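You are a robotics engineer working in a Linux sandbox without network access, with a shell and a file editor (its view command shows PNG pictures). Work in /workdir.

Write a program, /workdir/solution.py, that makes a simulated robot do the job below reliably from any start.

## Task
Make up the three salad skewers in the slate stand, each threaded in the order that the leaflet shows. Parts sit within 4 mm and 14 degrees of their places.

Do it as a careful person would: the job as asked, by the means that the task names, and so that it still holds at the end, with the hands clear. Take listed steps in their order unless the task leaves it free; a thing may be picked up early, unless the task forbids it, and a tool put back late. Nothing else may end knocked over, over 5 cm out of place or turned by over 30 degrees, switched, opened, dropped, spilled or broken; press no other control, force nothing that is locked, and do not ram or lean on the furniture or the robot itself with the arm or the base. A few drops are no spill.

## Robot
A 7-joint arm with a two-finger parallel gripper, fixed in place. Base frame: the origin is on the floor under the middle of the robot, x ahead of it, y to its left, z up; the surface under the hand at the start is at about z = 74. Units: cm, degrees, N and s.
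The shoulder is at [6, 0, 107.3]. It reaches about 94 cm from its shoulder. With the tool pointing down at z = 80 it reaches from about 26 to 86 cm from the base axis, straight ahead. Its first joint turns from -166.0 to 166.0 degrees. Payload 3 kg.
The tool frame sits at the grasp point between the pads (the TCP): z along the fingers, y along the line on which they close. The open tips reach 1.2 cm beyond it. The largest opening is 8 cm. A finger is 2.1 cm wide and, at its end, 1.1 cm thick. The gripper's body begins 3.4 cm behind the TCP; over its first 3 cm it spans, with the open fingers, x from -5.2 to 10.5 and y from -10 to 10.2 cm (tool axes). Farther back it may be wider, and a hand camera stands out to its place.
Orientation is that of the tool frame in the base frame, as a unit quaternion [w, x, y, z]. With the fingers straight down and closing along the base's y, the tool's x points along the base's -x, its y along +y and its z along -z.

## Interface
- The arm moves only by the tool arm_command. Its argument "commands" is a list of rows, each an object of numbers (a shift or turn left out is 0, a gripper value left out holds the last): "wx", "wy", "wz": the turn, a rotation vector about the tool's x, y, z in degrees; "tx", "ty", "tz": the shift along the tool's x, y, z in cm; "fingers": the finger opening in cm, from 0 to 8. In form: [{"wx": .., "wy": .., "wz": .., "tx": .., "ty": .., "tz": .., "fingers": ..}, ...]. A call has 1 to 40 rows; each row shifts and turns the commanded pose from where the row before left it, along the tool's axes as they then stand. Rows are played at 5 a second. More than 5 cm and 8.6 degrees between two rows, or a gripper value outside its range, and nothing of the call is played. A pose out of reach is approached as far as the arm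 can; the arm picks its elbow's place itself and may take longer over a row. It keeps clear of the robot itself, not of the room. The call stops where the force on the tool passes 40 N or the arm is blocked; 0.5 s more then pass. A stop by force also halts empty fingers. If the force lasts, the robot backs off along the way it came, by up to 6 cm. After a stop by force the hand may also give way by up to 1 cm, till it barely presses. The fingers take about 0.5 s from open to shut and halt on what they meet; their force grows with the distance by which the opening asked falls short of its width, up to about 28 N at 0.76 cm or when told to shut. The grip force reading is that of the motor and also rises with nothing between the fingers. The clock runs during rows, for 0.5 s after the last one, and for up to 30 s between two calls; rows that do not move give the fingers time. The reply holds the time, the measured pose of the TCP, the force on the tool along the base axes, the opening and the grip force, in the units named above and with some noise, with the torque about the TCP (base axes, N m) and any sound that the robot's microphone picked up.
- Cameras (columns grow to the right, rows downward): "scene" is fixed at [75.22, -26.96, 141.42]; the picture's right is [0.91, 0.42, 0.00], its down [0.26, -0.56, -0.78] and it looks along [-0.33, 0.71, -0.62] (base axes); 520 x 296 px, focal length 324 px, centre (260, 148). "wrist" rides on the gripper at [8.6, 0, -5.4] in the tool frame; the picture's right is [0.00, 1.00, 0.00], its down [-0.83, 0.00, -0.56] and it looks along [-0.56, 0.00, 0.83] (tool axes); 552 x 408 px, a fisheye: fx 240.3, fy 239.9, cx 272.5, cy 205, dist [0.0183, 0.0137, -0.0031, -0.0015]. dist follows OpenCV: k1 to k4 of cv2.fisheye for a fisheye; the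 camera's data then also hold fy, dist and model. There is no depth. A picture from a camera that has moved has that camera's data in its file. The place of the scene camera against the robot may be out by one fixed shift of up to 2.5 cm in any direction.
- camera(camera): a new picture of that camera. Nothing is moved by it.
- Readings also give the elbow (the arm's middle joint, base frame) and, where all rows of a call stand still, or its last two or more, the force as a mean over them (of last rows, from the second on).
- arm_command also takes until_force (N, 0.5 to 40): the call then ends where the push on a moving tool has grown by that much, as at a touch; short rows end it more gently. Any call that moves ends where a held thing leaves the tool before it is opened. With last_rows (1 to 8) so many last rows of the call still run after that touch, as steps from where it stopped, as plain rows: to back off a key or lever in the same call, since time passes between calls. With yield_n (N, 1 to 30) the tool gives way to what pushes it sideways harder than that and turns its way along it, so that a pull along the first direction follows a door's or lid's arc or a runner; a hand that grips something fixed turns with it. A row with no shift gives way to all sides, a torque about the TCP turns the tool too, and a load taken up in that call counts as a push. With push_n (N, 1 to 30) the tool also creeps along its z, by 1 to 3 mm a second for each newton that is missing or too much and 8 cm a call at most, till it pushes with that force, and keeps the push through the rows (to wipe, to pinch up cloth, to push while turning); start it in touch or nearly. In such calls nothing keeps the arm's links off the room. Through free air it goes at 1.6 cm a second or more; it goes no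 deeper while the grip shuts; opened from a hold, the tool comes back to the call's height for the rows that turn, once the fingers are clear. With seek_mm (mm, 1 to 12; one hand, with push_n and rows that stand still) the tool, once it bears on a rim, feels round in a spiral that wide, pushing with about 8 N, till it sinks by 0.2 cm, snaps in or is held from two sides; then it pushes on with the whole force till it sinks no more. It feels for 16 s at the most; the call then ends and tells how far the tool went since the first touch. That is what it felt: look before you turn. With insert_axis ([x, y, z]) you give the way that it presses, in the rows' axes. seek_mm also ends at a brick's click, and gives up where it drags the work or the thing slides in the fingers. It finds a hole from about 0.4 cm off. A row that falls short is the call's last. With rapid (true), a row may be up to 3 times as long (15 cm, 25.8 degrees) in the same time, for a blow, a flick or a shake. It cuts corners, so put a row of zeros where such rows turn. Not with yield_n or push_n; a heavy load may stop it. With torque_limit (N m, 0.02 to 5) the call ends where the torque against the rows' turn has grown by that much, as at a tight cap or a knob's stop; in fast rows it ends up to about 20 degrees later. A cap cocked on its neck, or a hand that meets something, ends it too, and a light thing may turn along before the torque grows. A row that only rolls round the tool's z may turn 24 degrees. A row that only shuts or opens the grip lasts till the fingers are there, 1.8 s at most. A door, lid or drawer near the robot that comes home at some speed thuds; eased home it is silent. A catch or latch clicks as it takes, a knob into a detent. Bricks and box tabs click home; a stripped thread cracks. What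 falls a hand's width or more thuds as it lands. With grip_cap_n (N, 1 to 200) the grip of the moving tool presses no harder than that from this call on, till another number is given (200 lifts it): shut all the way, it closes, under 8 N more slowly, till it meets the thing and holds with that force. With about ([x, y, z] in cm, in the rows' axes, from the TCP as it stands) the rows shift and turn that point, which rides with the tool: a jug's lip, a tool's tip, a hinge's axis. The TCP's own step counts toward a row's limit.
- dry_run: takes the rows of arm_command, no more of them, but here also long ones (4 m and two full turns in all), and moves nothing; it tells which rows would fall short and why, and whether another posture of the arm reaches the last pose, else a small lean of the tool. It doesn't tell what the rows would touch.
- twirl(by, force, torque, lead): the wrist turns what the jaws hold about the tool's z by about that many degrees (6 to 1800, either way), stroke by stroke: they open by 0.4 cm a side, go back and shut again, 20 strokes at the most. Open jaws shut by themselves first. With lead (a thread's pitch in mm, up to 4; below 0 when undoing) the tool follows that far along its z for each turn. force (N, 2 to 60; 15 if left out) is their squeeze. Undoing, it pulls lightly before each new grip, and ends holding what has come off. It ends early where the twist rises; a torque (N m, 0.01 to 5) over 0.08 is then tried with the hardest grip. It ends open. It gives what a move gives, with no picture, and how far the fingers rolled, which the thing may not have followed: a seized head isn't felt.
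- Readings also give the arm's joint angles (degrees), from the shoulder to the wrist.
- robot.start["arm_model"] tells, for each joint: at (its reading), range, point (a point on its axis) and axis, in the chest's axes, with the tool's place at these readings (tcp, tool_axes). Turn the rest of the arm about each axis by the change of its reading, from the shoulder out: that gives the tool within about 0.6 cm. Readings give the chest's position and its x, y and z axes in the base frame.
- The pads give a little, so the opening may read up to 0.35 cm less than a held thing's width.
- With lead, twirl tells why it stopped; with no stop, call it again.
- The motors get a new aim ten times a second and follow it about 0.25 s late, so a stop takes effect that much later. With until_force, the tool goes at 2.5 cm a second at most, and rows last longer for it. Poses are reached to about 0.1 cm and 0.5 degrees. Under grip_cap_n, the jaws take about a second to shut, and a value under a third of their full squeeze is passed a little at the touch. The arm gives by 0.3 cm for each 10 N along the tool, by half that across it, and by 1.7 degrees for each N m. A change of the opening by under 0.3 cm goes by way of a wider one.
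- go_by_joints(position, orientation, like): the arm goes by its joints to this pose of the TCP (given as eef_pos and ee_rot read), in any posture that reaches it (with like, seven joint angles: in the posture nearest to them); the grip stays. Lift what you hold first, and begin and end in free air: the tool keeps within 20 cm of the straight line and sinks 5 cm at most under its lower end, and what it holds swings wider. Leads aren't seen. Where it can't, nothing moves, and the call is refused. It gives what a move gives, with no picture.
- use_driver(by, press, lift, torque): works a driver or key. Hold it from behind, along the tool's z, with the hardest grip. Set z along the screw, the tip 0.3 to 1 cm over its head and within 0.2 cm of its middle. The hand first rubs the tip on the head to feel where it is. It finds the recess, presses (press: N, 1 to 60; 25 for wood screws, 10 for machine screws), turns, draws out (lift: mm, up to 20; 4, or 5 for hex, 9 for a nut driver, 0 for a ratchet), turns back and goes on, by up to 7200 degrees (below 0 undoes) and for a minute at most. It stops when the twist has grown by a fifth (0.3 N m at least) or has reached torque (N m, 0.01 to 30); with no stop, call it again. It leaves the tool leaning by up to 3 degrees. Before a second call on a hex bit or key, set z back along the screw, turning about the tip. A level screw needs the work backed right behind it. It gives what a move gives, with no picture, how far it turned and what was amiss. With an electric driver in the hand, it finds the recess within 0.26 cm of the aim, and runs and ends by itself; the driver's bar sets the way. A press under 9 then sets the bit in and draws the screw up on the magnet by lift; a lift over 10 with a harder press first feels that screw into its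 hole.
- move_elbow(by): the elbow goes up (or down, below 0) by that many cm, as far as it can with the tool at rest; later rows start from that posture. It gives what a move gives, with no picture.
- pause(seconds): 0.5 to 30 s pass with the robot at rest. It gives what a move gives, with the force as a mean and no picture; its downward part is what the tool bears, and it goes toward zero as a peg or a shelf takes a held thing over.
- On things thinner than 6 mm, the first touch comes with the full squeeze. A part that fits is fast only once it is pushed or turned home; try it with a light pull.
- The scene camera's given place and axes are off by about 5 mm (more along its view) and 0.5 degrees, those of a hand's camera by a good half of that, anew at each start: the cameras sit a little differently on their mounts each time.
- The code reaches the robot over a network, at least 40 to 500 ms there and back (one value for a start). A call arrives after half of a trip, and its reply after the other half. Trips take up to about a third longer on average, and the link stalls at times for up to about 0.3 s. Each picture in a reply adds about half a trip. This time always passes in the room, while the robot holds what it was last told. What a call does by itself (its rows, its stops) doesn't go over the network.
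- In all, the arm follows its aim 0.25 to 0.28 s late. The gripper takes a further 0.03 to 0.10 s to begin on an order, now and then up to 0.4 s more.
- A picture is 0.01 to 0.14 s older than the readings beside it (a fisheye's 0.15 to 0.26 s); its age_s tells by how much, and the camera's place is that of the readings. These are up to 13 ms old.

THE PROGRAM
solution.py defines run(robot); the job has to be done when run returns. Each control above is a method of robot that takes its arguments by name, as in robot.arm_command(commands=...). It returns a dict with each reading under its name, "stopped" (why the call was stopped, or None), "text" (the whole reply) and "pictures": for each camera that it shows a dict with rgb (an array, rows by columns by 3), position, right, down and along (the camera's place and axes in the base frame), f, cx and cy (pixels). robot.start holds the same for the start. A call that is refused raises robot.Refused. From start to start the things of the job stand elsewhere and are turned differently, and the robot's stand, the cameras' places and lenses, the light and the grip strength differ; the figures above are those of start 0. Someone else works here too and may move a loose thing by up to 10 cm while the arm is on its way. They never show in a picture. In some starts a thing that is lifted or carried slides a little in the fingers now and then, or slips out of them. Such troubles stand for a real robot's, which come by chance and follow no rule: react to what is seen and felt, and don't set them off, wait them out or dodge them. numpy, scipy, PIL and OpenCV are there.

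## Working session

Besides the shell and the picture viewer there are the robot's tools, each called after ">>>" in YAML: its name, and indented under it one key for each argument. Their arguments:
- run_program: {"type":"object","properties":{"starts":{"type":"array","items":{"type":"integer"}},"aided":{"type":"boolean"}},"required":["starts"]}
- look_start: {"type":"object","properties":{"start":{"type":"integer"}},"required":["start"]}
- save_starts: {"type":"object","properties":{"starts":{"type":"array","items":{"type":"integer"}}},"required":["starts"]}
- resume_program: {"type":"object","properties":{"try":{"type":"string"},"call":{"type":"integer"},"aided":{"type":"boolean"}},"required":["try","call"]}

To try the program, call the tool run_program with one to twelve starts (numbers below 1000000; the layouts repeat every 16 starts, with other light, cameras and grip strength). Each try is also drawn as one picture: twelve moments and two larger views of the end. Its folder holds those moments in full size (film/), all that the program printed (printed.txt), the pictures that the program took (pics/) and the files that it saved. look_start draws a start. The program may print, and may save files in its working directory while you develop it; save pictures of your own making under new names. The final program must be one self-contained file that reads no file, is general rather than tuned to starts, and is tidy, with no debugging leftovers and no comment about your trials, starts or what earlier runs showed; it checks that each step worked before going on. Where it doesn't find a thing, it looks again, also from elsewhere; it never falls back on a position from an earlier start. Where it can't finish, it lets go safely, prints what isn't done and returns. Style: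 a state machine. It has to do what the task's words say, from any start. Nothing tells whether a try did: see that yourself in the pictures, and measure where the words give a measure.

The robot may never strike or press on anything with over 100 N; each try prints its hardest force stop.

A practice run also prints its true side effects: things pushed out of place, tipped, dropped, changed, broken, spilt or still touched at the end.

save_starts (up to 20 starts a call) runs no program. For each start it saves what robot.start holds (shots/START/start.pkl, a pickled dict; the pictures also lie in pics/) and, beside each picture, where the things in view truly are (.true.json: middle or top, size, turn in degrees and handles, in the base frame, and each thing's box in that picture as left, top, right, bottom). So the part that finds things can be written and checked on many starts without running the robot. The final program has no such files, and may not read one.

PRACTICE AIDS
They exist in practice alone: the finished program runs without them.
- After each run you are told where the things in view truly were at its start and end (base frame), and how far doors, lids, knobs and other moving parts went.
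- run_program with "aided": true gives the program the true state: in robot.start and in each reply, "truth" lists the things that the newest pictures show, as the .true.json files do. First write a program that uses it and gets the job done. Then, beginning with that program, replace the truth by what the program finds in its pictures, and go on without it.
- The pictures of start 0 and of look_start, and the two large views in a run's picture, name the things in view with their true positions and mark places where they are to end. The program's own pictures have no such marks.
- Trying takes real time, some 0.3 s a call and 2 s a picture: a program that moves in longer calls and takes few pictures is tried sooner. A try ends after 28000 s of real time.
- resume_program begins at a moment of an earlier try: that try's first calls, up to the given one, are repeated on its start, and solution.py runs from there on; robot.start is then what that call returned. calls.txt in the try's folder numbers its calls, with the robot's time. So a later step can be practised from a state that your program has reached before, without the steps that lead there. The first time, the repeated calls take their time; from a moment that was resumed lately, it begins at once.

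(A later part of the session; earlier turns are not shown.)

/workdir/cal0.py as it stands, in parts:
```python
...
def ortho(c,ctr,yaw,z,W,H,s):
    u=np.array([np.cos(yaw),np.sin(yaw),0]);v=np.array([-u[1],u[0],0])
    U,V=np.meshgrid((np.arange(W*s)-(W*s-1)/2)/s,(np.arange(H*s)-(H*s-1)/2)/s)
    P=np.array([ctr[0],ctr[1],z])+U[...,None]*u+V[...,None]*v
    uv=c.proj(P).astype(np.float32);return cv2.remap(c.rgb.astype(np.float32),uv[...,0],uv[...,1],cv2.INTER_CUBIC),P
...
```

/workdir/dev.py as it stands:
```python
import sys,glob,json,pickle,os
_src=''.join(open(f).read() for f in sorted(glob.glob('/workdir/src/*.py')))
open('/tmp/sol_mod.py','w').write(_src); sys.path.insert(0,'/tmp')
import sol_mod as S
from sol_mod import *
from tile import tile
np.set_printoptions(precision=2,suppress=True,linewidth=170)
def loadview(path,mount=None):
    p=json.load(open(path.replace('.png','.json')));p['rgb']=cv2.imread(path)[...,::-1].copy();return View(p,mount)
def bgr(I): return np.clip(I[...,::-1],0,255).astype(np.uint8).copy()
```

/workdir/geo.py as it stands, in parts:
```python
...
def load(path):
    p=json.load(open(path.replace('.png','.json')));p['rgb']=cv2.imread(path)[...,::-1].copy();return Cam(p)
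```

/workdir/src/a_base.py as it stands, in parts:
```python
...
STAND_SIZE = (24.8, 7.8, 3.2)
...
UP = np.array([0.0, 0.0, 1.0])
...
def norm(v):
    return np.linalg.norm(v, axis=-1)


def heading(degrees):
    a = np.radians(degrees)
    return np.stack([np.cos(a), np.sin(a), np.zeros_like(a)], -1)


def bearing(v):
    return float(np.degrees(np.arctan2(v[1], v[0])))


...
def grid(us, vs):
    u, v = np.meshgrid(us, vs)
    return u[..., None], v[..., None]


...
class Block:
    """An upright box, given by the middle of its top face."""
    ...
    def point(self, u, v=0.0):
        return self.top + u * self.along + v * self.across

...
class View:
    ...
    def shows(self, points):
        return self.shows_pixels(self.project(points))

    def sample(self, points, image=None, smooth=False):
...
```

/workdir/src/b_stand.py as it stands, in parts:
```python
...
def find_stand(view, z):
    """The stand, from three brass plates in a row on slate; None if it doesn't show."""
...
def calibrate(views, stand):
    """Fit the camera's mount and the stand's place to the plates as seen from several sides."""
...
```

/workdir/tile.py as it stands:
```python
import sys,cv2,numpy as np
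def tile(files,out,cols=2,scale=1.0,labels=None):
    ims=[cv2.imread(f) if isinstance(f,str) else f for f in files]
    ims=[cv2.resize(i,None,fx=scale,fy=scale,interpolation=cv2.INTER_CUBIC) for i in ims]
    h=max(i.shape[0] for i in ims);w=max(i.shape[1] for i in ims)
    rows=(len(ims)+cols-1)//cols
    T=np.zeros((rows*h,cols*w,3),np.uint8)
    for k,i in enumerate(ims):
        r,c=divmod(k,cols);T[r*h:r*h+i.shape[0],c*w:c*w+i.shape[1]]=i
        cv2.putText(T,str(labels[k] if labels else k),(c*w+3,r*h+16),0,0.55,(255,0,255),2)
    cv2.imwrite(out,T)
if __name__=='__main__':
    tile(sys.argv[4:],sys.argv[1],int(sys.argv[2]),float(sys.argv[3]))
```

```bash
cd /workdir; cat geo.py lib0.py; cat e7.py; ls runs; ls runs/010_start4 runs/010_start4/pics
```

```text
import numpy as np, cv2, json, pickle
from scipy.spatial.transform import Rotation as Rot
class Cam:
    def __init__(s,p):
        s.rgb=p.get('rgb'); s.o=np.array(p['position'],float)
        R=np.array([p['right'],p['down'],p['along']],float).T
        u,_,vt=np.linalg.svd(R); s.R=u@vt
        s.fx=p['f']; s.fy=p.get('fy',p['f']); s.cx=p['cx']; s.cy=p['cy']
        s.k=np.array(p['dist'],float) if p.get('model')=='fisheye' else None
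    def proj(s,P):
        q=(np.asarray(P,float)-s.o)@s.R
        if s.k is None:
            z=np.maximum(q[...,2],1e-6); a,b=q[...,0]/z,q[...,1]/z
        else:
            r=np.hypot(q[...,0],q[...,1])+1e-12; t=np.arctan2(r,q[...,2]); t2=t*t
            d=t*(1+t2*(s.k[0]+t2*(s.k[1]+t2*(s.k[2]+t2*s.k[3])))); a,b=q[...,0]*d/r,q[...,1]*d/r
        return np.stack([s.fx*a+s.cx,s.fy*b+s.cy],-1)
    def ray(s,uv):
        uv=np.asarray(uv,float); a=(uv[...,0]-s.cx)/s.fx; b=(uv[...,1]-s.cy)/s.fy
        if s.k is None: q=np.stack([a,b,np.ones_like(a)],-1)
        else:
            d=np.hypot(a,b)+1e-12; t=d.copy()
            for _ in range(6):
                t2=t*t; t=d/(1+t2*(s.k[0]+t2*(s.k[1]+t2*(s.k[2]+t2*s.k[3]))))
            q=np.stack([np.sin(t)*a/d,np.sin(t)*b/d,np.cos(t)],-1)
        q=q@s.R.T
        return q/np.linalg.norm(q,axis=-1,keepdims=True)
    def onz(s,uv,z):
        r=s.ray(uv); return s.o+r*((z-s.o[2])/r[...,2])[...,None]
def tri(cams,uvs):
    A=np.zeros((3,3));b=np.zeros(3)
    for c,uv in zip(cams,uvs):
        r=c.ray(uv);M=np.eye(3)-np.outer(r,r);A+=M;b+=M@c.o
    return np.linalg.solve(A,b)
def load(path):
    p=json.load(open(path.replace('.png','.json')));p['rgb']=cv2.imread(path)[...,::-1].copy();return Cam(p)
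np.set_printoptions(precision=2,suppress=True,linewidth=160)
CAM_P=np.array([8.6,0,-5.4]); CAM_R=np.array([[0,1,0],[-0.8256,0,-0.5642],[-0.5642,0,0.8256]]).T
def qR(q): return Rot.from_quat([q[1],q[2],q[3],q[0]]).as_matrix()
def down(yaw,pitch=0.0,roll=0.0):
    """yaw: heading of the tool's -x; pitch leans the fingers forward."""
    return (Rot.from_euler('z',yaw,degrees=True)*Rot.from_euler('y',180-pitch,degrees=True)*Rot.from_euler('x',roll,degrees=True)).as_matrix()
class Arm:
    def __init__(s,robot):
        s.r=robot; s.take(robot.start); s.f=8.0
    def take(s,rep):
        if 'eef_pos' in rep:
            s.rep=rep; s.p=np.array(rep['eef_pos'],float); s.R=qR(rep['ee_rot'])
        return rep
    def rows(s,way,step=4.0,turn=7.5,fingers=None):
        p,R=s.p,s.R; out=[]
        for p1,R1 in way:
            p1=np.asarray(p1,float); R1=R if R1 is None else R1
            w=Rot.from_matrix(R.T@R1).as_rotvec()
            n=max(1,int(np.ceil(max(np.linalg.norm(p1-p)/step,np.degrees(np.linalg.norm(w))/turn))))
            for i in range(n):
                Ri=R@Rot.from_rotvec(w*i/n).as_matrix(); t=Ri.T@(p1-p)/n; d=np.degrees(w/n)
                row=dict(zip(('tx','ty','tz','wx','wy','wz'),map(float,(*t,*d))))
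                if fingers is not None: row['fingers']=float(fingers)
                out.append(row)
            p,R=p1,R1
        return out
    def go(s,p,R=None,step=4.0,turn=7.5,fingers=None,still=0,**k):
        rows=s.rows([(p,R)],step,turn,fingers)+[{'tx':0.0}]*still
        for i in range(0,len(rows),40):
            rep=s.take(s.r.arm_command(commands=rows[i:i+40],**k))
            if rep['stopped']: print('STOP',rep['stopped']); break
        return rep
    def grip(s,w,n=3,**k):
        return s.take(s.r.arm_command(commands=[{'fingers':float(w)}]+[{'tx':0.0}]*n,**k))
    def look(s,cam='wrist'):
        rep=s.take(s.r.camera(camera=cam)); return Cam(rep['pictures'][cam])
    def aim(s,target,dist,yaw,pitch,**k):
        R=down(yaw,pitch); o=np.asarray(target,float)-dist*(R@CAM_R[:,2])
        return s.go(o-R@CAM_P,R,**k)
    def say(s,tag=''):
        r=s.rep; print(tag,'t',r['clock'],'p',s.p,'F',r['wrist_force'],'T',r['torque'],'gap',r['finger_gap'],'gf',r['grip_force'],'J',r.get('joint angles'),r['stopped'])
    def exact(s,p,R,n=4,tol=0.03,v=False,**k):
        p=np.asarray(p,float)
        s.go(p,R,still=1,**k)
        for i in range(n):
            e=s.p-p; w=np.degrees(Rot.from_matrix(R.T@s.R).as_rotvec())
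            if v: print('  err',e,w)
            if np.linalg.norm(e)<tol and np.linalg.norm(w)<0.2: break
            s.go(p,R,still=1)
    def truth(s,name,near):
        T=[t for t in s.rep['truth'] if name in t['name']]
        t=min(T,key=lambda t:np.linalg.norm(np.array(t['centre'])-near)); return {k:t[k] for k in ('name','centre','yaw','tilt')}
    def trim(s,p,tol=0.05,n=6):
        for i in range(n):
            e=np.asarray(p)-s.p
            if np.linalg.norm(e[:2])<tol and abs(e[2])<0.2: break
            s.go(p,None)
        return i
def run(robot):
    robot=Recorder(robot)
    a=Arm(robot)
    st=find_stand(View(robot.start['pictures']['wrist']),77.3) or find_stand(View(robot.start['pictures']['scene']),77.3)
    out=st.yaw+90
    def view(p,yaw,pitch=0):
        a.go(p,down(yaw,pitch),step=4.5,turn=8,still=1); return View(a.take(robot.camera(camera='wrist'))['pictures']['wrist'])
    def aim(T,yaw,pitch,z=93):
        R=down(yaw,pitch); o=R@CAM_P; d=R@CAM_R[:,2]; t=(z+o[2]-T[2])/-d[2]
        return view(T-t*d-o,yaw,pitch)
    V=[aim(st.top,out,0,97)]
    st=find_stand(V[0],77.3)
    for dy,pitch in ((-80,0),(-40,-30),(70,-10),(130,0),(0,-25)):
        V.append(aim(st.top,out+dy,pitch))
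    r=calibrate(V,st); print(r and (r[0],r[1].top,r[1].yaw)); st=r[1]
    for u,v,z,dy,pitch in ((-14,-3,97,0,0),(-22,4,97,0,0),(-19,0,97,70,0),(0,8,100,0,-10),(16,-2,100,0,0),(18,12,100,0,-10),(34,10,100,0,-10),(34,-4,100,0,0),(46,4,100,0,-10)):
        view(at_height(st.point(u,v),z),out+dy,pitch)
    robot.save()
002_start1
003_start0
004_start0
005_start0
006_start0
007_start0
008_start0
009_start0
009_start1
009_start2
009_start3
010_start10
010_start11
010_start12
010_start13
010_start14
010_start15
010_start4
010_start5
010_start6
010_start7
010_start8
010_start9
runs/010_start4:
calls.txt
film
film.png
log.pkl
pics
printed.txt
solution.py

runs/010_start4/pics:
000_scene.json
000_scene.png
000_wrist.json
000_wrist.png
002_wrist.json
002_wrist.png
005_wrist.json
005_wrist.png
007_wrist.json
007_wrist.png
010_wrist.json
010_wrist.png
012_wrist.json
012_wrist.png
015_wrist.json
015_wrist.png
017_wrist.json
017_wrist.png
020_wrist.json
020_wrist.png
022_wrist.json
022_wrist.png
025_wrist.json
025_wrist.png
027_wrist.json
027_wrist.png
030_wrist.json
030_wrist.png
032_wrist.json
032_wrist.png
035_wrist.json
035_wrist.png
037_wrist.json
037_wrist.png
```

```bash
cd /workdir; python3 tile.py v/s4.png 3 1 runs/010_start4/pics/000_scene.png $(ls runs/010_start4/pics/*_wrist.png | tail -n 11); python3 - <<'E'
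import pickle
L=pickle.load(open('runs/010_start4/log.pkl','rb'))
for t in L[0][2]['truth']: print(t)
print(L[-1][2]['clock'])
E
```

```text
{'name': 'steel skewer', 'centre': [-2.0, 71.3, 82.5], 'size': [1.2, 0.3, 15.0], 'yaw': 77.0, 'tilt': 0, 'foot_top_z': [75.0, 90.0]}
{'name': 'steel skewer', 'centre': [-1.0, 75.7, 82.5], 'size': [1.2, 0.3, 15.0], 'yaw': 77.0, 'tilt': 0, 'foot_top_z': [75.0, 90.0]}
{'name': 'steel skewer', 'centre': [0.1, 80.1, 82.5], 'size': [1.2, 0.3, 15.0], 'yaw': 77.0, 'tilt': 0, 'foot_top_z': [75.0, 90.0]}
{'name': 'cucumber chunk', 'centre': [26.5, 54.9, 74.7], 'size': [3.4, 3.4, 1.4], 'yaw': 20.0, 'tilt': 0, 'foot_top_z': [74.0, 75.4]}
{'name': 'cheese cube', 'centre': [24.3, 61.2, 75.0], 'size': [2.0, 2.0, 2.0], 'yaw': -30.0, 'tilt': 0, 'foot_top_z': [74.0, 76.0]}
{'name': 'cherry tomato', 'centre': [23.9, 28.4, 75.2], 'size': [2.6, 2.6, 2.3], 'yaw': 140.0, 'tilt': 90, 'foot_top_z': [73.5, 76.9]}
{'name': 'carrot chunk', 'centre': [45.5, 20.9, 75.8], 'size': [2.6, 2.6, 1.3], 'yaw': 37.0, 'tilt': 0, 'foot_top_z': [75.2, 76.5]}
{'name': 'black olive', 'centre': [28.7, 60.1, 75.0], 'size': [1.9, 1.9, 2.1], 'yaw': -140.0, 'tilt': 0, 'foot_top_z': [74.0, 76.1]}
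{'name': 'carrot chunk', 'centre': [67.8, 46.2, 74.6], 'size': [2.6, 2.6, 1.3], 'yaw': -83.0, 'tilt': 0, 'foot_top_z': [74.0, 75.3]}
{'name': 'cherry tomato', 'centre': [65.5, 28.7, 75.1], 'size': [2.6, 2.6, 2.3], 'yaw': -127.0, 'tilt': 0, 'foot_top_z': [74.0, 76.3]}
{'name': 'cucumber chunk', 'centre': [36.1, 61.4, 74.7], 'size': [3.4, 3.4, 1.4], 'yaw': -57.0, 'tilt': 0, 'foot_top_z': [74.0, 75.4]}
{'name': 'black olive', 'centre': [34.2, 50.4, 76.2], 'size': [1.9, 1.9, 2.1], 'yaw': 152.0, 'tilt': 0, 'foot_top_z': [75.2, 77.3]}
{'name': 'cheese cube', 'centre': [48.7, 52.5, 75.0], 'size': [2.0, 2.0, 2.0], 'yaw': 86.0, 'tilt': 0, 'foot_top_z': [74.0, 76.0]}
{'name': 'cheese cube', 'centre': [32.5, 20.9, 75.0], 'size': [2.0, 2.0, 2.0], 'yaw': 2.0, 'tilt': 0, 'foot_top_z': [74.0, 76.0]}
{'name': 'black olive', 'centre': [36.3, 30.8, 76.2], 'size': [1.9, 1.9, 2.1], 'yaw': -105.0, 'tilt': 0, 'foot_top_z': [75.2, 77.3]}
{'name': 'carrot chunk', 'centre': [33.8, 34.1, 75.8], 'size': [2.6, 2.6, 1.3], 'yaw': 144.0, 'tilt': 0, 'foot_top_z': [75.2, 76.5]}Traceback (most recent call last):
  File "<stdin>", line 4, in <module>
KeyError: 'clock'
```

View /workdir/v/s4.png

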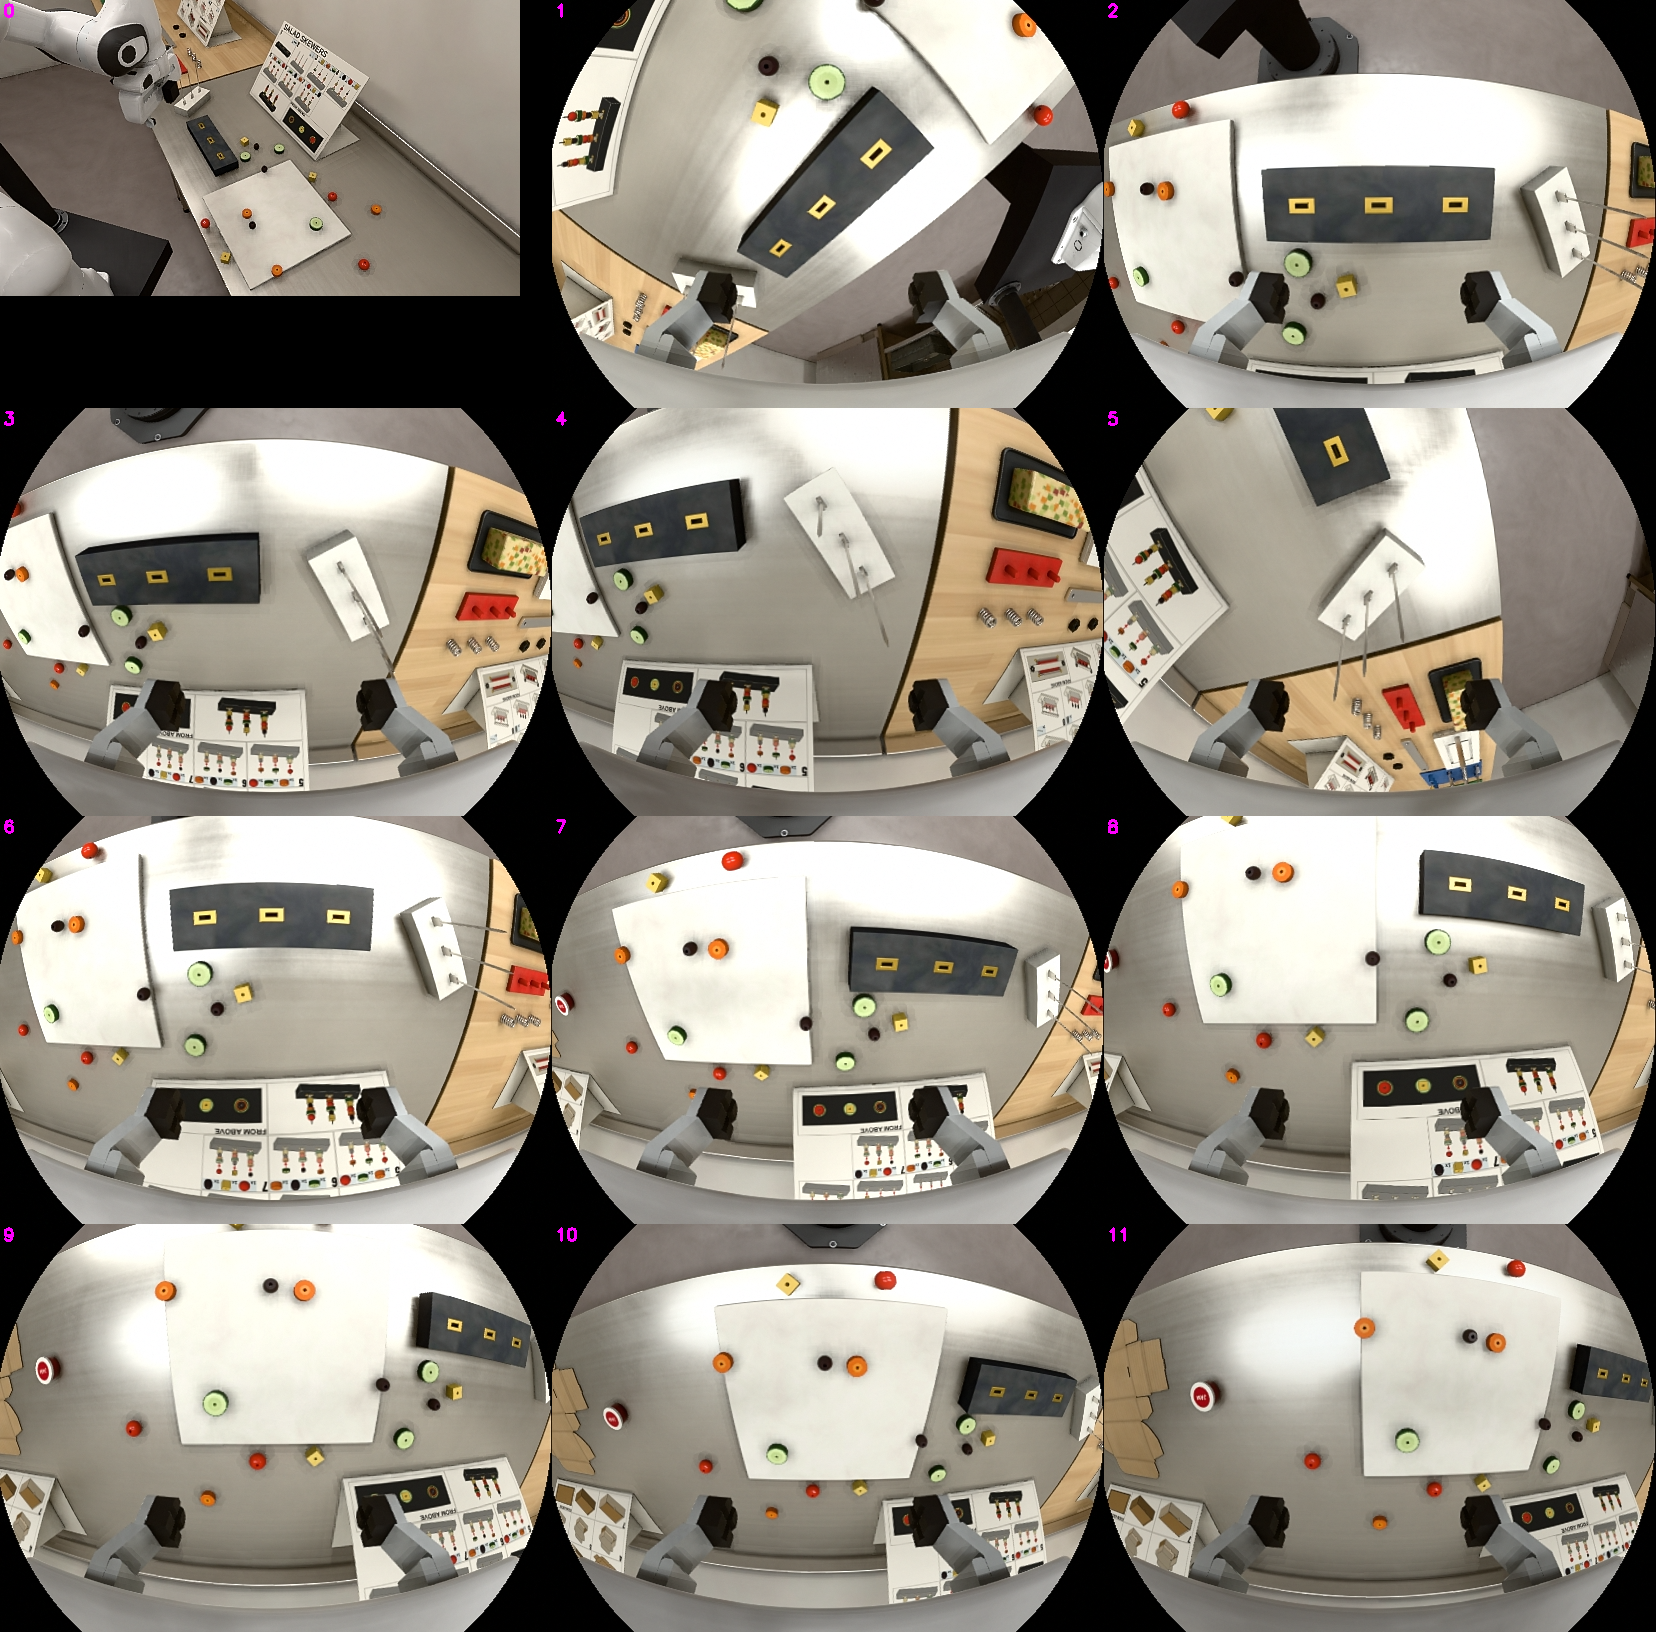

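```bash
cd /workdir; cat > cache.py <<'E'
from dev import *
D={}
for s in range(16):
    d=f'runs/009_start{s}' if s<4 else f'runs/010_start{s}'
    L=pickle.load(open(d+'/log.pkl','rb'))
    files=sorted(glob.glob(d+'/pics/*_wrist.png'))
    V=[loadview(f) for f in files]
    st=find_stand(V[1],77.3)
    mount,st=calibrate(V[1:7],st)
    T=[]
    for n,k,rep in L:
        for t in rep.get('truth') or []:
            if not any(u['name']==t['name'] and norm(np.array(u['centre'])-t['centre'])<0.8 for u in T): T.append(t)
    D[s]=dict(files=files,mount=mount,top=st.top,yaw=st.yaw,truth=T,dir=d)
    print(s,len(T),mount,st.top,round(st.yaw,1),sorted(set(t['name'] for t in T)) if s==0 else '')
pickle.dump(D,open('cache.pkl','wb'))
E
python3 cache.py
cat >> dev.py <<'E'
def dataset(s):
    d=pickle.load(open('/workdir/cache.pkl','rb'))[s]
    return [loadview(f,d['mount']) for f in d['files'][1:]],Block(d['top'],d['yaw'],STAND_SIZE),d['truth']
E
python3 - <<'E'
from dev import *
for s in range(16):
    V,st,T=dataset(s)
    P=np.array([t['centre'] for t in T if 'skewer' not in t['name']]); d=P-st.top
    u=d@st.along; v=d@st.across
    K=np.array([t['centre'] for t in T if 'skewer' in t['name']])-st.top
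    print(s,len(P),'u',u.min().round(1),u.max().round(1),'v',v.min().round(1),v.max().round(1),'sk',np.c_[K@st.along,K@st.across].round(1).tolist(), [(t['name'][:6],t['tilt']) for t in T if t['tilt']>3])
E
```

```text
0 17 [ 0.12  0.33  0.15 -0.19  0.12 -0.15] [31.93 52.94 77.41] -44.9 ['black olive', 'carrot chunk', 'cheese cube', 'cherry tomato', 'cucumber chunk', 'steel skewer']
1 16 [ 0.16 -0.09 -0.34  0.01  0.19 -0.18] [21.34 63.6  77.4 ] -44.8 
2 16 [-0.19  0.07 -0.2  -0.32 -0.   -0.  ] [24.71 53.14 77.43] -45.1 
3 17 [ 0.06 -0.01  0.11  0.12  0.08 -0.05] [24.69 59.95 77.17] -45.0 
4 16 [ 0.09 -0.1   0.3  -0.35  0.26  0.07] [14.26 56.56 77.32] -44.8 
5 16 [ 0.22  0.09 -0.14 -0.02  0.19  0.02] [21.15 56.52 77.38] -45.1 
6 16 [ 0.05  0.01 -0.42 -0.24  0.53 -0.15] [14.09 56.57 77.44] -45.1 
7 16 [-0.17 -0.22 -0.16 -0.24  0.15  0.25] [45.08 35.   77.39] -89.9 
8 16 [-0.35  0.2   0.01 -0.43  0.29  0.04] [28.33 49.48 77.4 ] -45.1 
9 16 [-0.16 -0.1  -0.   -0.2   0.23  0.05] [31.73 52.93 77.42] -44.9 
10 16 [-0.04  0.01  0.46 -0.25  0.34  0.07] [28.33 56.51 77.3 ] -45.0 
11 16 [ 0.15  0.2   0.12 -0.19  0.52  0.03] [31.8  59.99 77.39] -45.0 
12 17 [-0.13  0.23  0.31 -0.05  0.32  0.01] [28.21 49.59 77.3 ] -44.6 
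13 16 [-0.15  0.23  0.35 -0.12  0.13 -0.  ] [24.72 53.12 77.38] -45.0 
14 16 [-0.28  0.02  0.18 -0.2   0.03 -0.12] [54.89 35.01 77.4 ] -90.0 
15 16 [ 0.14 -0.11  0.14 -0.21  0.13 -0.15] [14.23 49.6  77.34] -44.9 
0 14 u 6.2 50.6 v -13.8 24.9 sk [[-19.6, -8.0], [-21.4, -3.9], [-23.3, 0.2]] [('cheese', 90), ('carrot', 90)]
1 13 u 0.3 45.8 v -12.5 21.4 sk [[-22.8, -6.0], [-24.3, -1.7], [-25.7, 2.5]] []
2 13 u -11.4 47.8 v -13.9 23.5 sk [[-24.0, 2.4], [-21.4, 6.1], [-19.0, 9.8]] [('carrot', 38)]
3 14 u 2.5 50.1 v -13.4 31.0 sk [[-25.9, -2.1], [-25.6, 2.5], [-25.3, 7.0]] [('black ', 180), ('cheese', 90)]
4 13 u 3.9 56.0 v -13.2 30.4 sk [[-21.9, -1.0], [-24.3, 2.8], [-26.6, 6.7]] [('cherry', 90)]
5 13 u 15.2 50.5 v -12.7 30.0 sk [[-24.5, -3.3], [-23.4, 1.0], [-22.2, 5.3]] [('black ', 90)]
6 13 u 1.0 41.3 v -13.0 20.7 sk [[-18.7, 2.7], [-20.7, 6.7], [-22.8, 10.6]] []
7 13 u 2.7 52.2 v -10.9 22.0 sk [[-24.2, -0.1], [-25.5, 4.2], [-26.7, 8.5]] []
8 13 u 5.2 52.6 v -12.4 24.5 sk [[-19.5, -6.1], [-19.1, -1.7], [-18.5, 2.7]] [('cherry', 138), ('black ', 90)]
9 13 u 2.4 50.7 v -12.5 25.5 sk [[-21.7, 5.3], [-21.3, 9.7], [-21.0, 14.2]] [('cheese', 90)]
10 13 u -4.0 48.8 v -8.2 17.4 sk [[-20.0, -2.3], [-22.0, 1.7], [-24.1, 5.7]] [('black ', 90)]
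11 13 u 9.8 53.7 v -11.5 21.6 sk [[-20.7, -7.5], [-23.2, -3.8], [-25.7, -0.1]] [('cherry', 113)]
12 14 u 3.8 47.9 v -13.3 22.0 sk [[-21.0, 7.6], [-21.6, 12.1], [-22.2, 16.6]] []
13 13 u -8.0 50.1 v -12.0 26.5 sk [[-17.8, 6.1], [-18.8, 10.5], [-19.7, 14.9]] []
14 13 u 8.7 53.0 v -13.1 24.4 sk [[-21.7, -6.6], [-22.7, -2.2], [-23.7, 2.2]] [('cherry', 138), ('carrot', 90)]
15 13 u -10.6 54.5 v -13.9 25.3 sk [[-24.3, 4.3], [-22.1, 8.1], [-19.8, 12.0]] [('cherry', 67), ('cheese', 90)]
```

```bash
cd /workdir; cat > t2.py <<'E'
from dev import *
ims=[]
for s in range(16):
    V,st,T=dataset(s)
    u,v=grid(np.arange(-40,66,0.2),np.arange(42,-20,-0.2))
    P=st.point(u,v); P[...,2]=75.2
    stack=np.array([np.where(w.shows(P)[...,None],w.sample(P),np.nan) for w in V[5:]])
    ims.append(bgr(np.nan_to_num(np.nanmedian(stack,0))))
cv2.imwrite('v/ortho.png',tile(ims,3,1) if 0 else np.vstack([np.hstack(ims[i:i+3]+[ims[0]*0]*(3-len(ims[i:i+3]))) for i in range(0,16,3)]))
E
python3 t2.py 2>/dev/null
```

```text
(no output)
```

View /workdir/v/ortho.png

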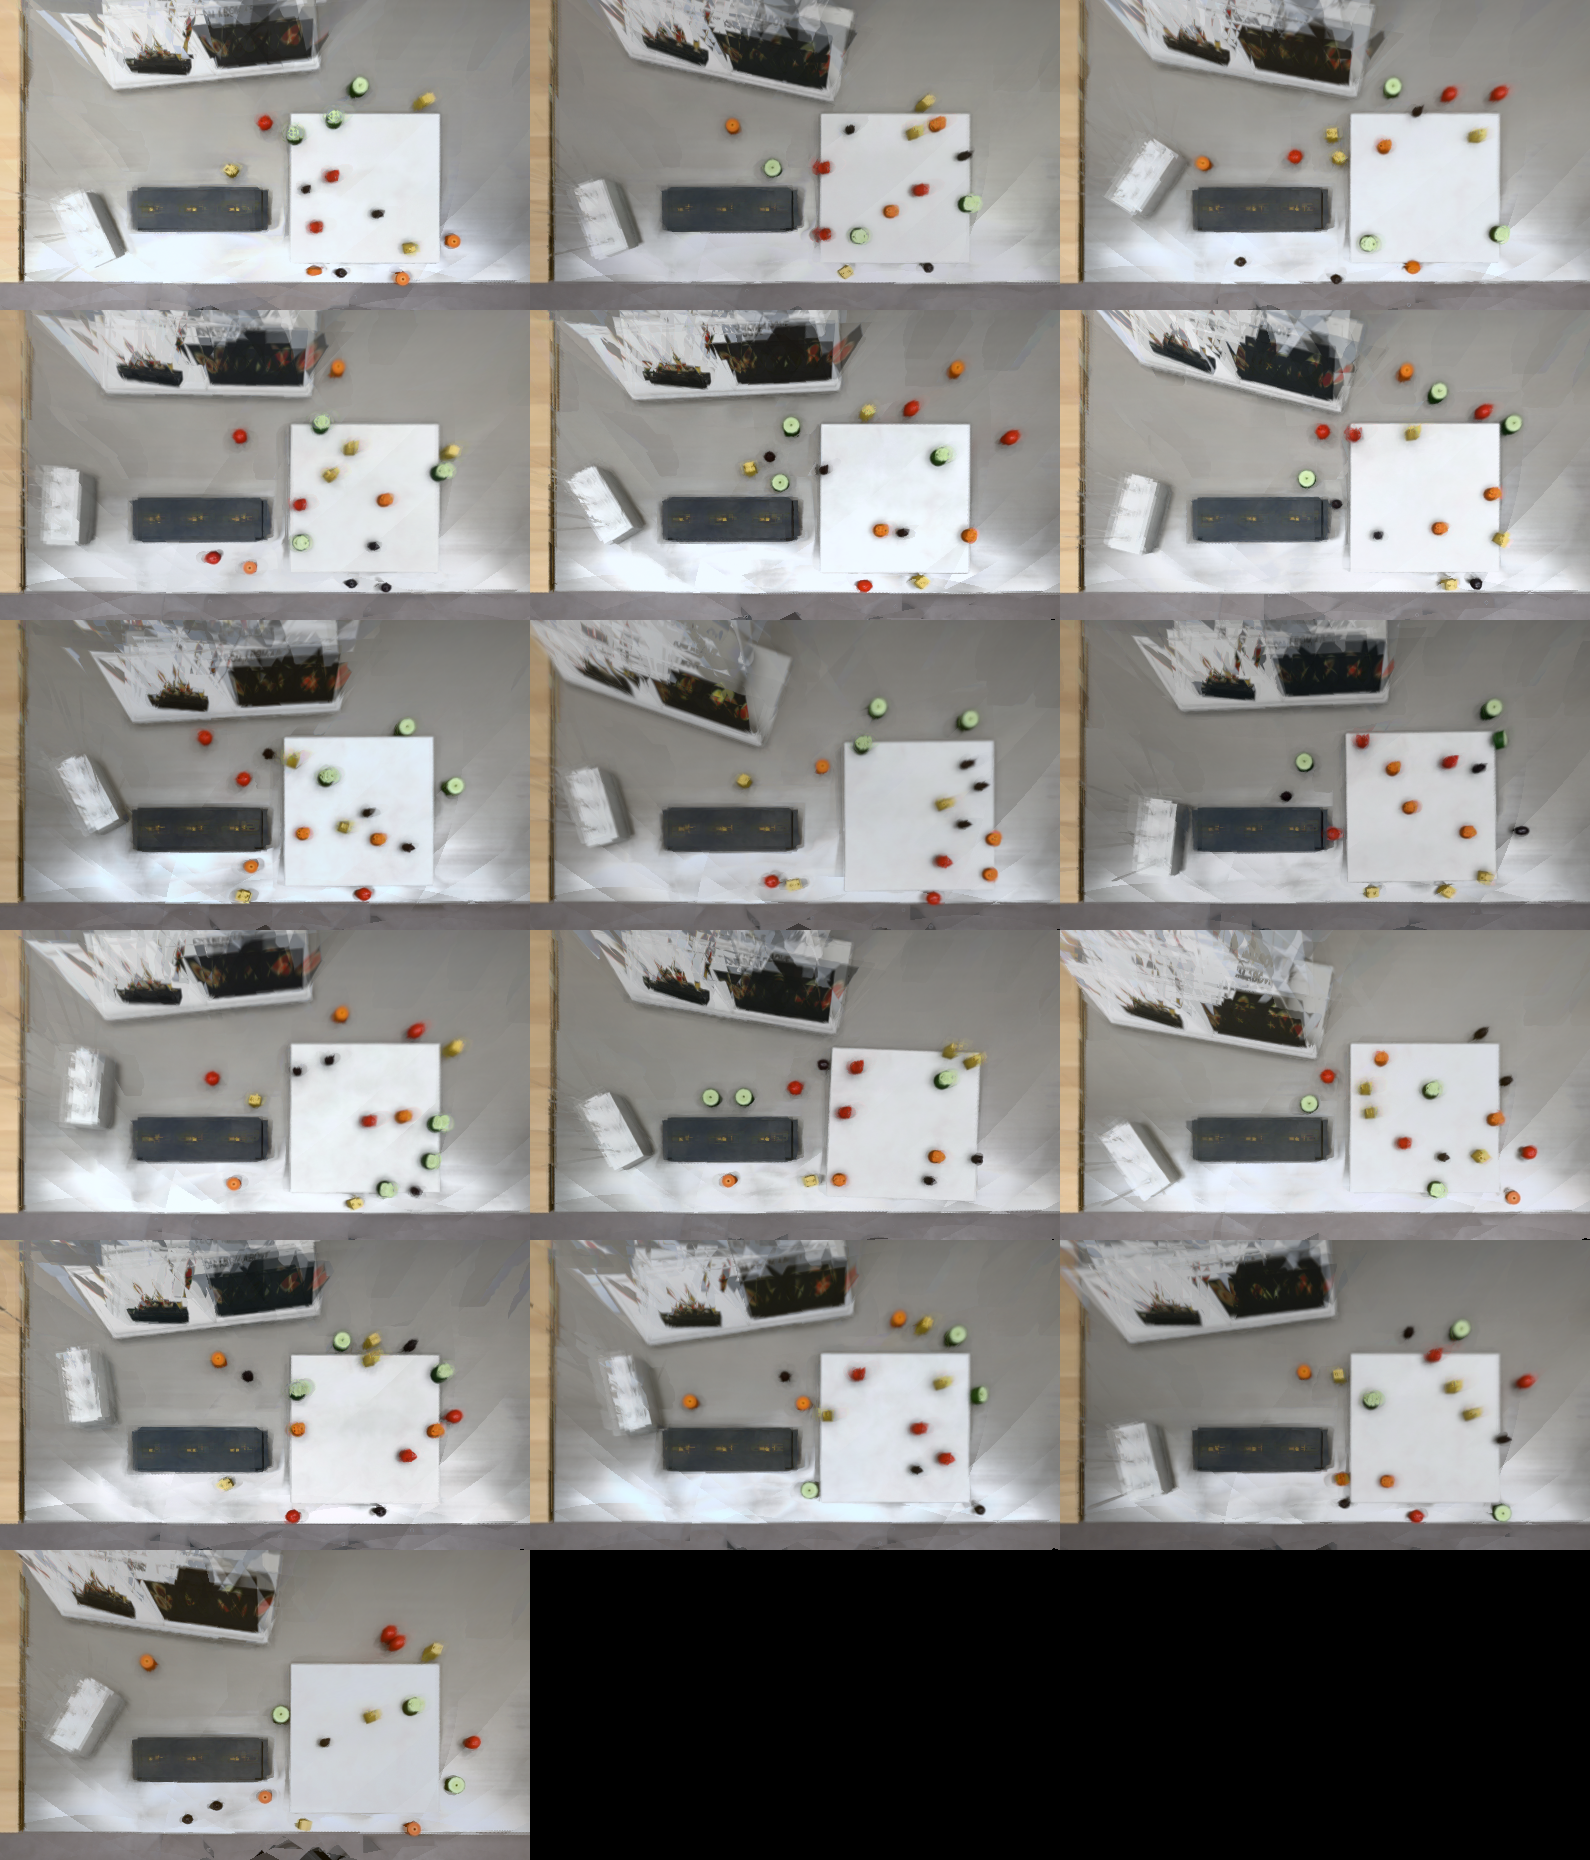

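```bash
cd /workdir; ls runs/007_start0/pics/*wrist.png | head -50 | xargs -n1 basename | tr '\n' ' '; cat e5.py | head -60; python3 tile.py v/s7.png 3 1 $(ls runs/007_start0/pics/*_wrist.png | sed -n 2,13p)
```

```text
097_wrist.png 101_wrist.png 112_wrist.png 116_wrist.png 119_wrist.png 121_wrist.png 124_wrist.png 129_wrist.png 140_wrist.png 145_wrist.png 152_wrist.png 155_wrist.png 158_wrist.png 163_wrist.png 170_wrist.png 175_wrist.png 177_wrist.png 179_wrist.png 183_wrist.png 187_wrist.png 197_wrist.png 202_wrist.png 209_wrist.png 211_wrist.png 215_wrist.png 219_wrist.png 223_wrist.png 228_wrist.png 235_wrist.png 238_wrist.png 241_wrist.png 245_wrist.png 250_wrist.png 254_wrist.png 256_wrist.png 258_wrist.png 261_wrist.png def run(robot):
    a=Arm(robot)
    K={0:np.array([26.15,58.7,90]),1:np.array([31.8,53.1,90]),2:np.array([37.4,47.4,90])}
    for name,P,yaw,k in (('cucumber',[55.6,50.1,75.9],45,0),('carrot',[63.3,12.8,74.6],20,1),('cheese',[55.9,18.4,76.2],55,2),('cheese',[41.9,54.2,75.0],102,0),('tomato',[54.7,39.3,76.3],45,1),('olive',[55.9,27.8,76.2],45,2)):
        P=np.array(P); floor=74 if P[2]<75.5 else 75.2; z=max(P[2],floor+1.35)
        a.go([*a.p[:2],97]);a.go([*P[:2],97],down(yaw),fingers=5)
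        a.go([*P[:2],z+5],down(yaw)); a.look(); a.go([*P[:2],z],down(yaw),step=2);a.trim([*P[:2],z])
        a.grip(0,2,grip_cap_n=10); a.say(name); a.look(); print(a.truth(name,P))
        a.go([*P[:2],96],down(yaw)); a.go(K[k]+[0,0,6],down(45)); a.go(K[k]+[0,0,2.5],down(45),still=1);a.look()
        t=a.truth(name,K[k]); s=a.truth('skewer',K[k]); off=np.array(t['centre'])-a.p; print(t,s,off)
        T=np.array([*s['centre'][:2],90])-off
        print(a.trim(T+[0,0,1.4])); a.look()
        a.go(T+[0,0,-2.0],step=0.4,until_force=2.5); a.say('down'); a.look(); print(a.truth(name,K[k]),a.truth('skewer',K[k]))
        r=a.grip(4.5,3); print(r['text'][-200:] if 'sound' in r['text'] else '');a.go(a.p+[0,0,6],step=2); a.look(); print(a.truth(name,K[k]-[0,0,8]),a.truth('skewer',K[k]))
    a.look('scene')
```

View /workdir/v/s7.png

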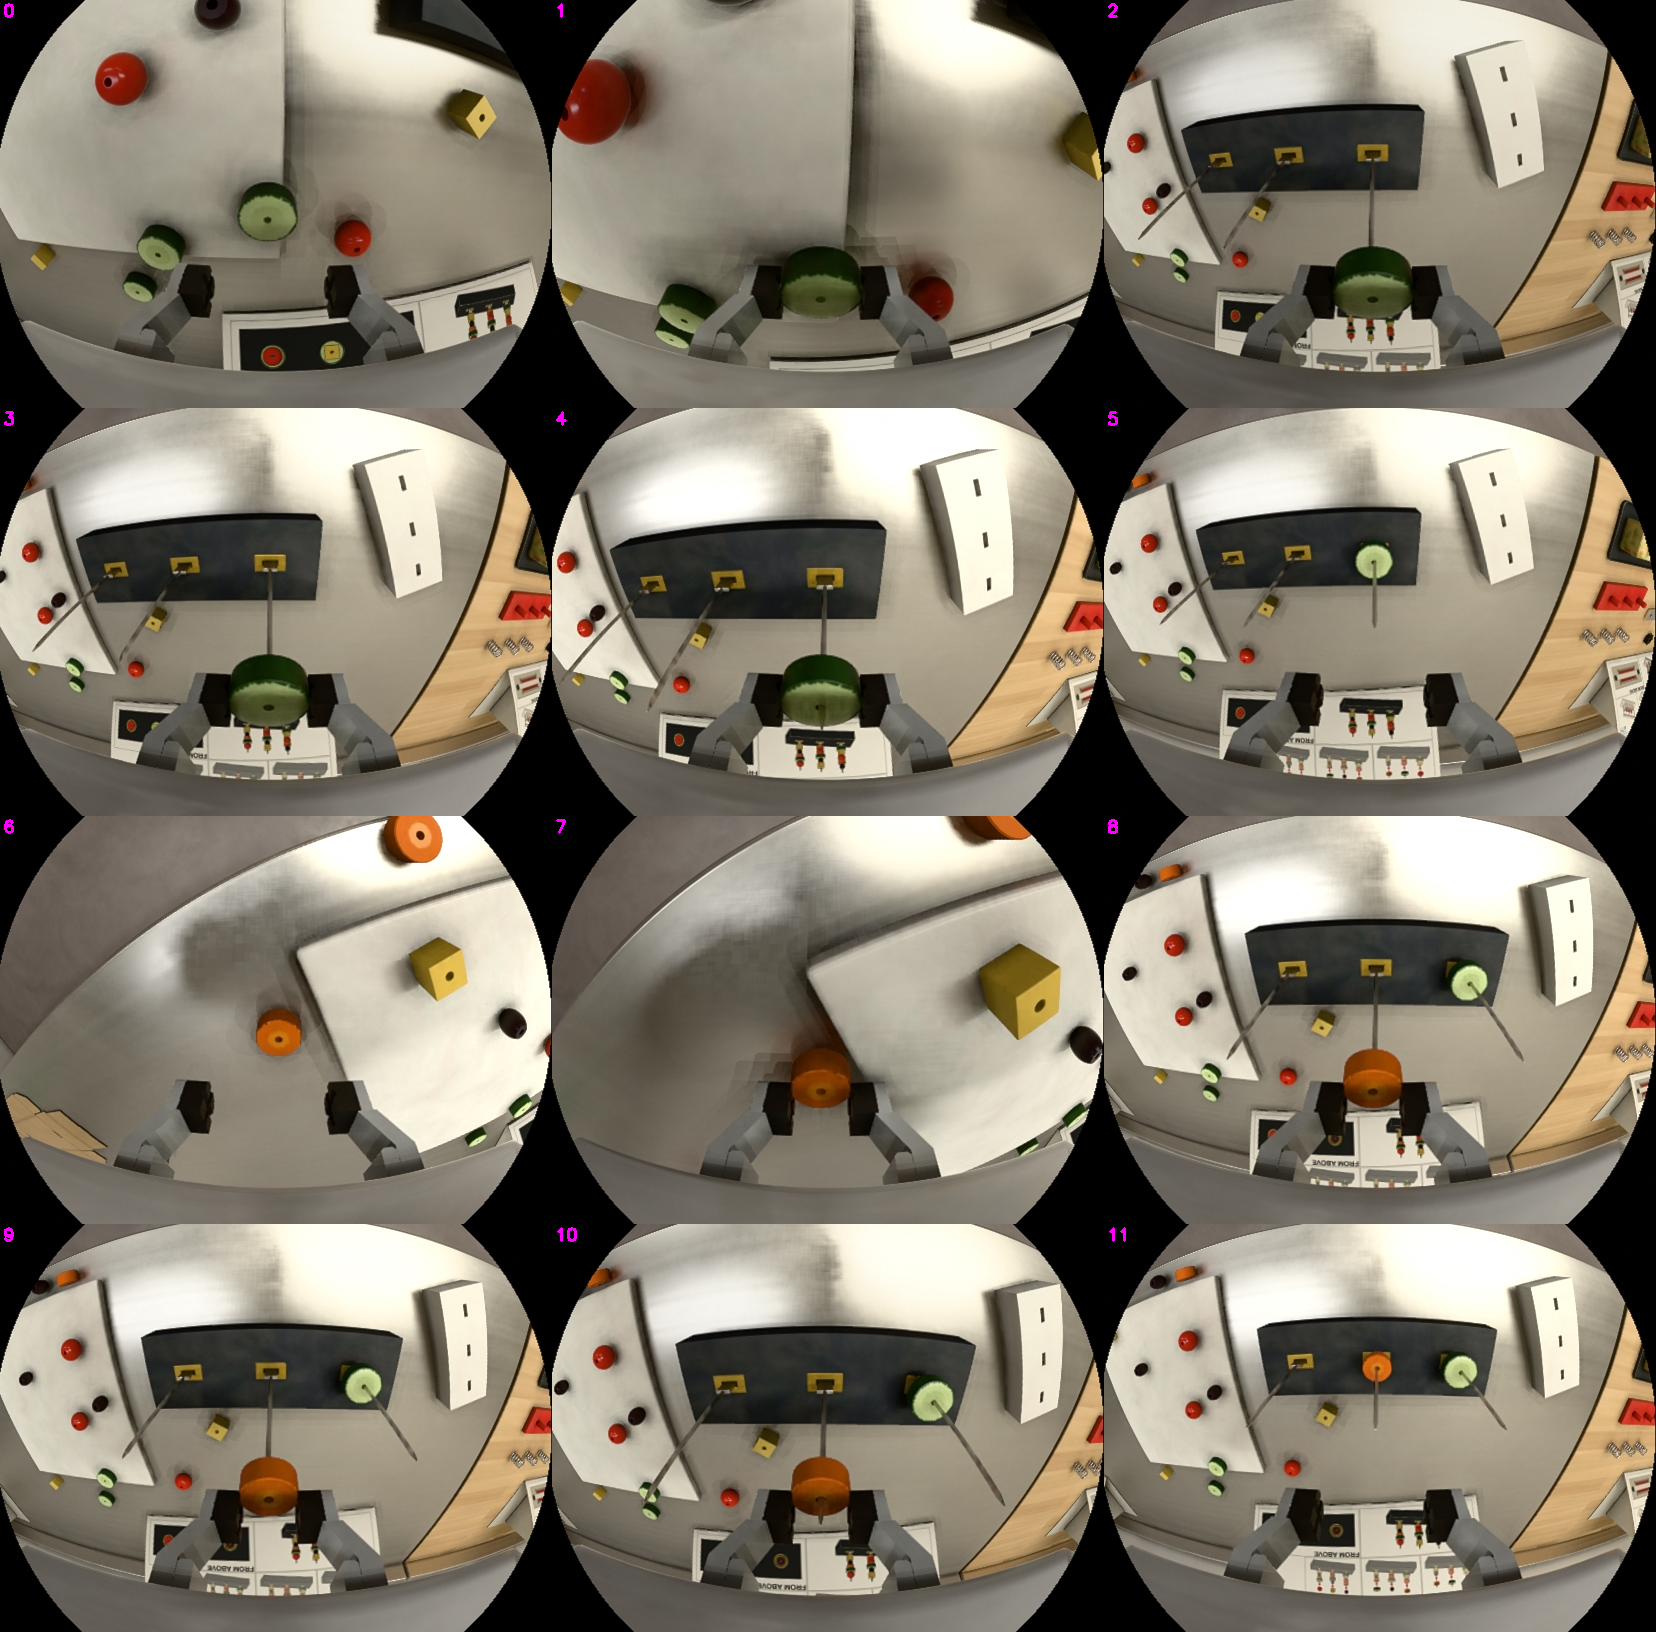

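```bash
cd /workdir; cat > t3.py <<'E'
from dev import *
from scipy.optimize import minimize
def rect_score(V,c,e1,e2,a,b,off,sign=1):
    t=np.linspace(-.85,.85,14)[:,None]; I=[];O=[]
    for n,h,m,g in ((e1,a,e2,b),(-e1,a,e2,b),(e2,b,e1,a),(-e2,b,e1,a)):
        I.append(c+n*(h-off)+t*g*m);O.append(c+n*(h+off)+t*g*m)
    I=np.vstack(I);O=np.vstack(O); tot=0;n=0
    for w in V:
        ok=w.shows(I); d=(w.sample(I).mean(-1)-w.sample(O).mean(-1))*sign
        tot+=(np.tanh(d/40)*ok).sum(); n+=ok.sum()
    return tot/max(n,1)
def opt(f,x,sc):
    for off in (1.0,0.4,0.15):
        r=minimize(lambda y:-f(y,off),x,method='Nelder-Mead',options=dict(initial_simplex=np.vstack([x,x+np.diag(sc)*off]),maxfev=500,xatol=.01,fatol=1e-4)); x=r.x
    return x,-r.fun
for s in (0,1,3,4,9,12):
    V,st,T=dataset(s)
    c=st.point(33,4.5)
    x,sc=opt(lambda x,off:rect_score(V[9:],np.r_[x[:2],x[5]],heading(x[2]),heading(x[2]+90),x[3],x[4],off),np.r_[c[:2],st.yaw,14.8,14.8,75.2],[1,1,2,.5,.5,.3]); print(s,'board',x,sc)
    K=np.array([t['centre'] for t in T if 'skewer' in t['name']]); 
    x,sc=opt(lambda x,off:rect_score(V[:9],np.r_[x[:2],x[5]],heading(x[2]),heading(x[2]+90),x[3],x[4],off),np.r_[K[1,:2],bearing(K[2]-K[0]),7,2.6,78],[.5,.5,2,.5,.5,.5]); print('  holder',x,sc,K[1],bearing(K[2]-K[0]))
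    def lf(x,off):
        e2=heading(x[2]+90)*np.sin(np.radians(x[6]))+UP*np.cos(np.radians(x[6]))
        return rect_score(V[6:],np.r_[x[:2],x[5]],heading(x[2]),e2,x[3],x[4],off,-1)
    best=max(([*st.point(u,v)[:2],st.yaw+y,9.15,2.9,78.5,30] for u in range(4,20,2) for v in range(25,34) for y in (-12,-6,0,6,12)),key=lambda x:lf(x,1.0))
    x,sc=opt(lf,np.array(best,float),[1,1,2,.5,.5,.5,3]); d=np.r_[x[:2],0]-st.top; print('  leaf',x,sc,d@st.along,d@st.across)
E
time python3 t3.py
```

```text
0 board [ 58.01  32.47 -45.13  14.89  15.46  75.14] 0.5873893346541967
  holder [14.12 65.19 69.65  6.99  3.   77.42] 0.6095168617577239 [14.  65.3 82.5] 69.14554196042165
  leaf [ 62.    65.07 -39.08   9.12   2.9   78.56  32.17] 0.7154701777866909 12.74251555866814 29.81995589013084
1 board [ 48.79  44.37 -44.91  14.86  14.64  75.13] 0.2738745882431906
  holder [ 3.08 79.39 64.99  7.01  2.99 77.48] 0.6861338683214233 [ 2.9 79.5 82.5] 64.29004621918871
  leaf [ 47.41  75.23 -57.51   9.21   2.9   78.47  31.07] 0.8151655802319817 10.28244950438959 26.63041835099583
3 board [ 50.61  39.28 -44.97  14.85  15.67  75.02] 0.5057224846495607
  holder [ 8.22 79.72 41.71  7.02  3.02 77.15] 0.7589530760539327 [ 8.3 79.8 82.5] 41.423665625002656
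  leaf [ 52.42  71.71 -46.02   9.16   2.89  78.21  32.25] 0.8366503178678601 11.318593423087169 27.921910965775908
4 board [ 41.85  37.52 -45.07  14.83  14.57  75.12] 0.35984876004590727
  holder [-0.83 75.6  76.85  6.98  2.97 77.42] 0.8774552582003546 [-1.  75.7 82.5] 76.5781649321138
  leaf [ 41.84  68.9  -42.14   9.16   2.94  78.47  28.37] 0.8264509315236973 10.883204436729752 28.192578701973446
9 board [ 58.27  32.88 -44.91  14.86  14.83  75.17] 0.5532868742211464
  holder [23.4  74.75 40.14  7.    3.   77.45] 0.8186479898198168 [23.5 74.9 82.5] 40.46222749209335
  leaf [ 60.69  66.24 -38.55   9.11   2.9   78.51  30.52] 0.7806981122678769 11.102694727824941 29.88044917415366
12 board [ 54.75  29.51 -44.41  14.77  14.87  75.07] 0.5113167777519108
  holder [21.09 73.44 53.07  6.98  3.   77.4 ] 0.8442199846699799 [21.3 73.4 82.5] 53.130102354155994
  leaf [ 57.52  61.09 -37.09   9.2    2.95  78.28  29.18] 0.7484431266784668 12.791565282594547 28.76445627442707
real	0m39.047s
user	0m38.690s
sys	0m0.326s
```

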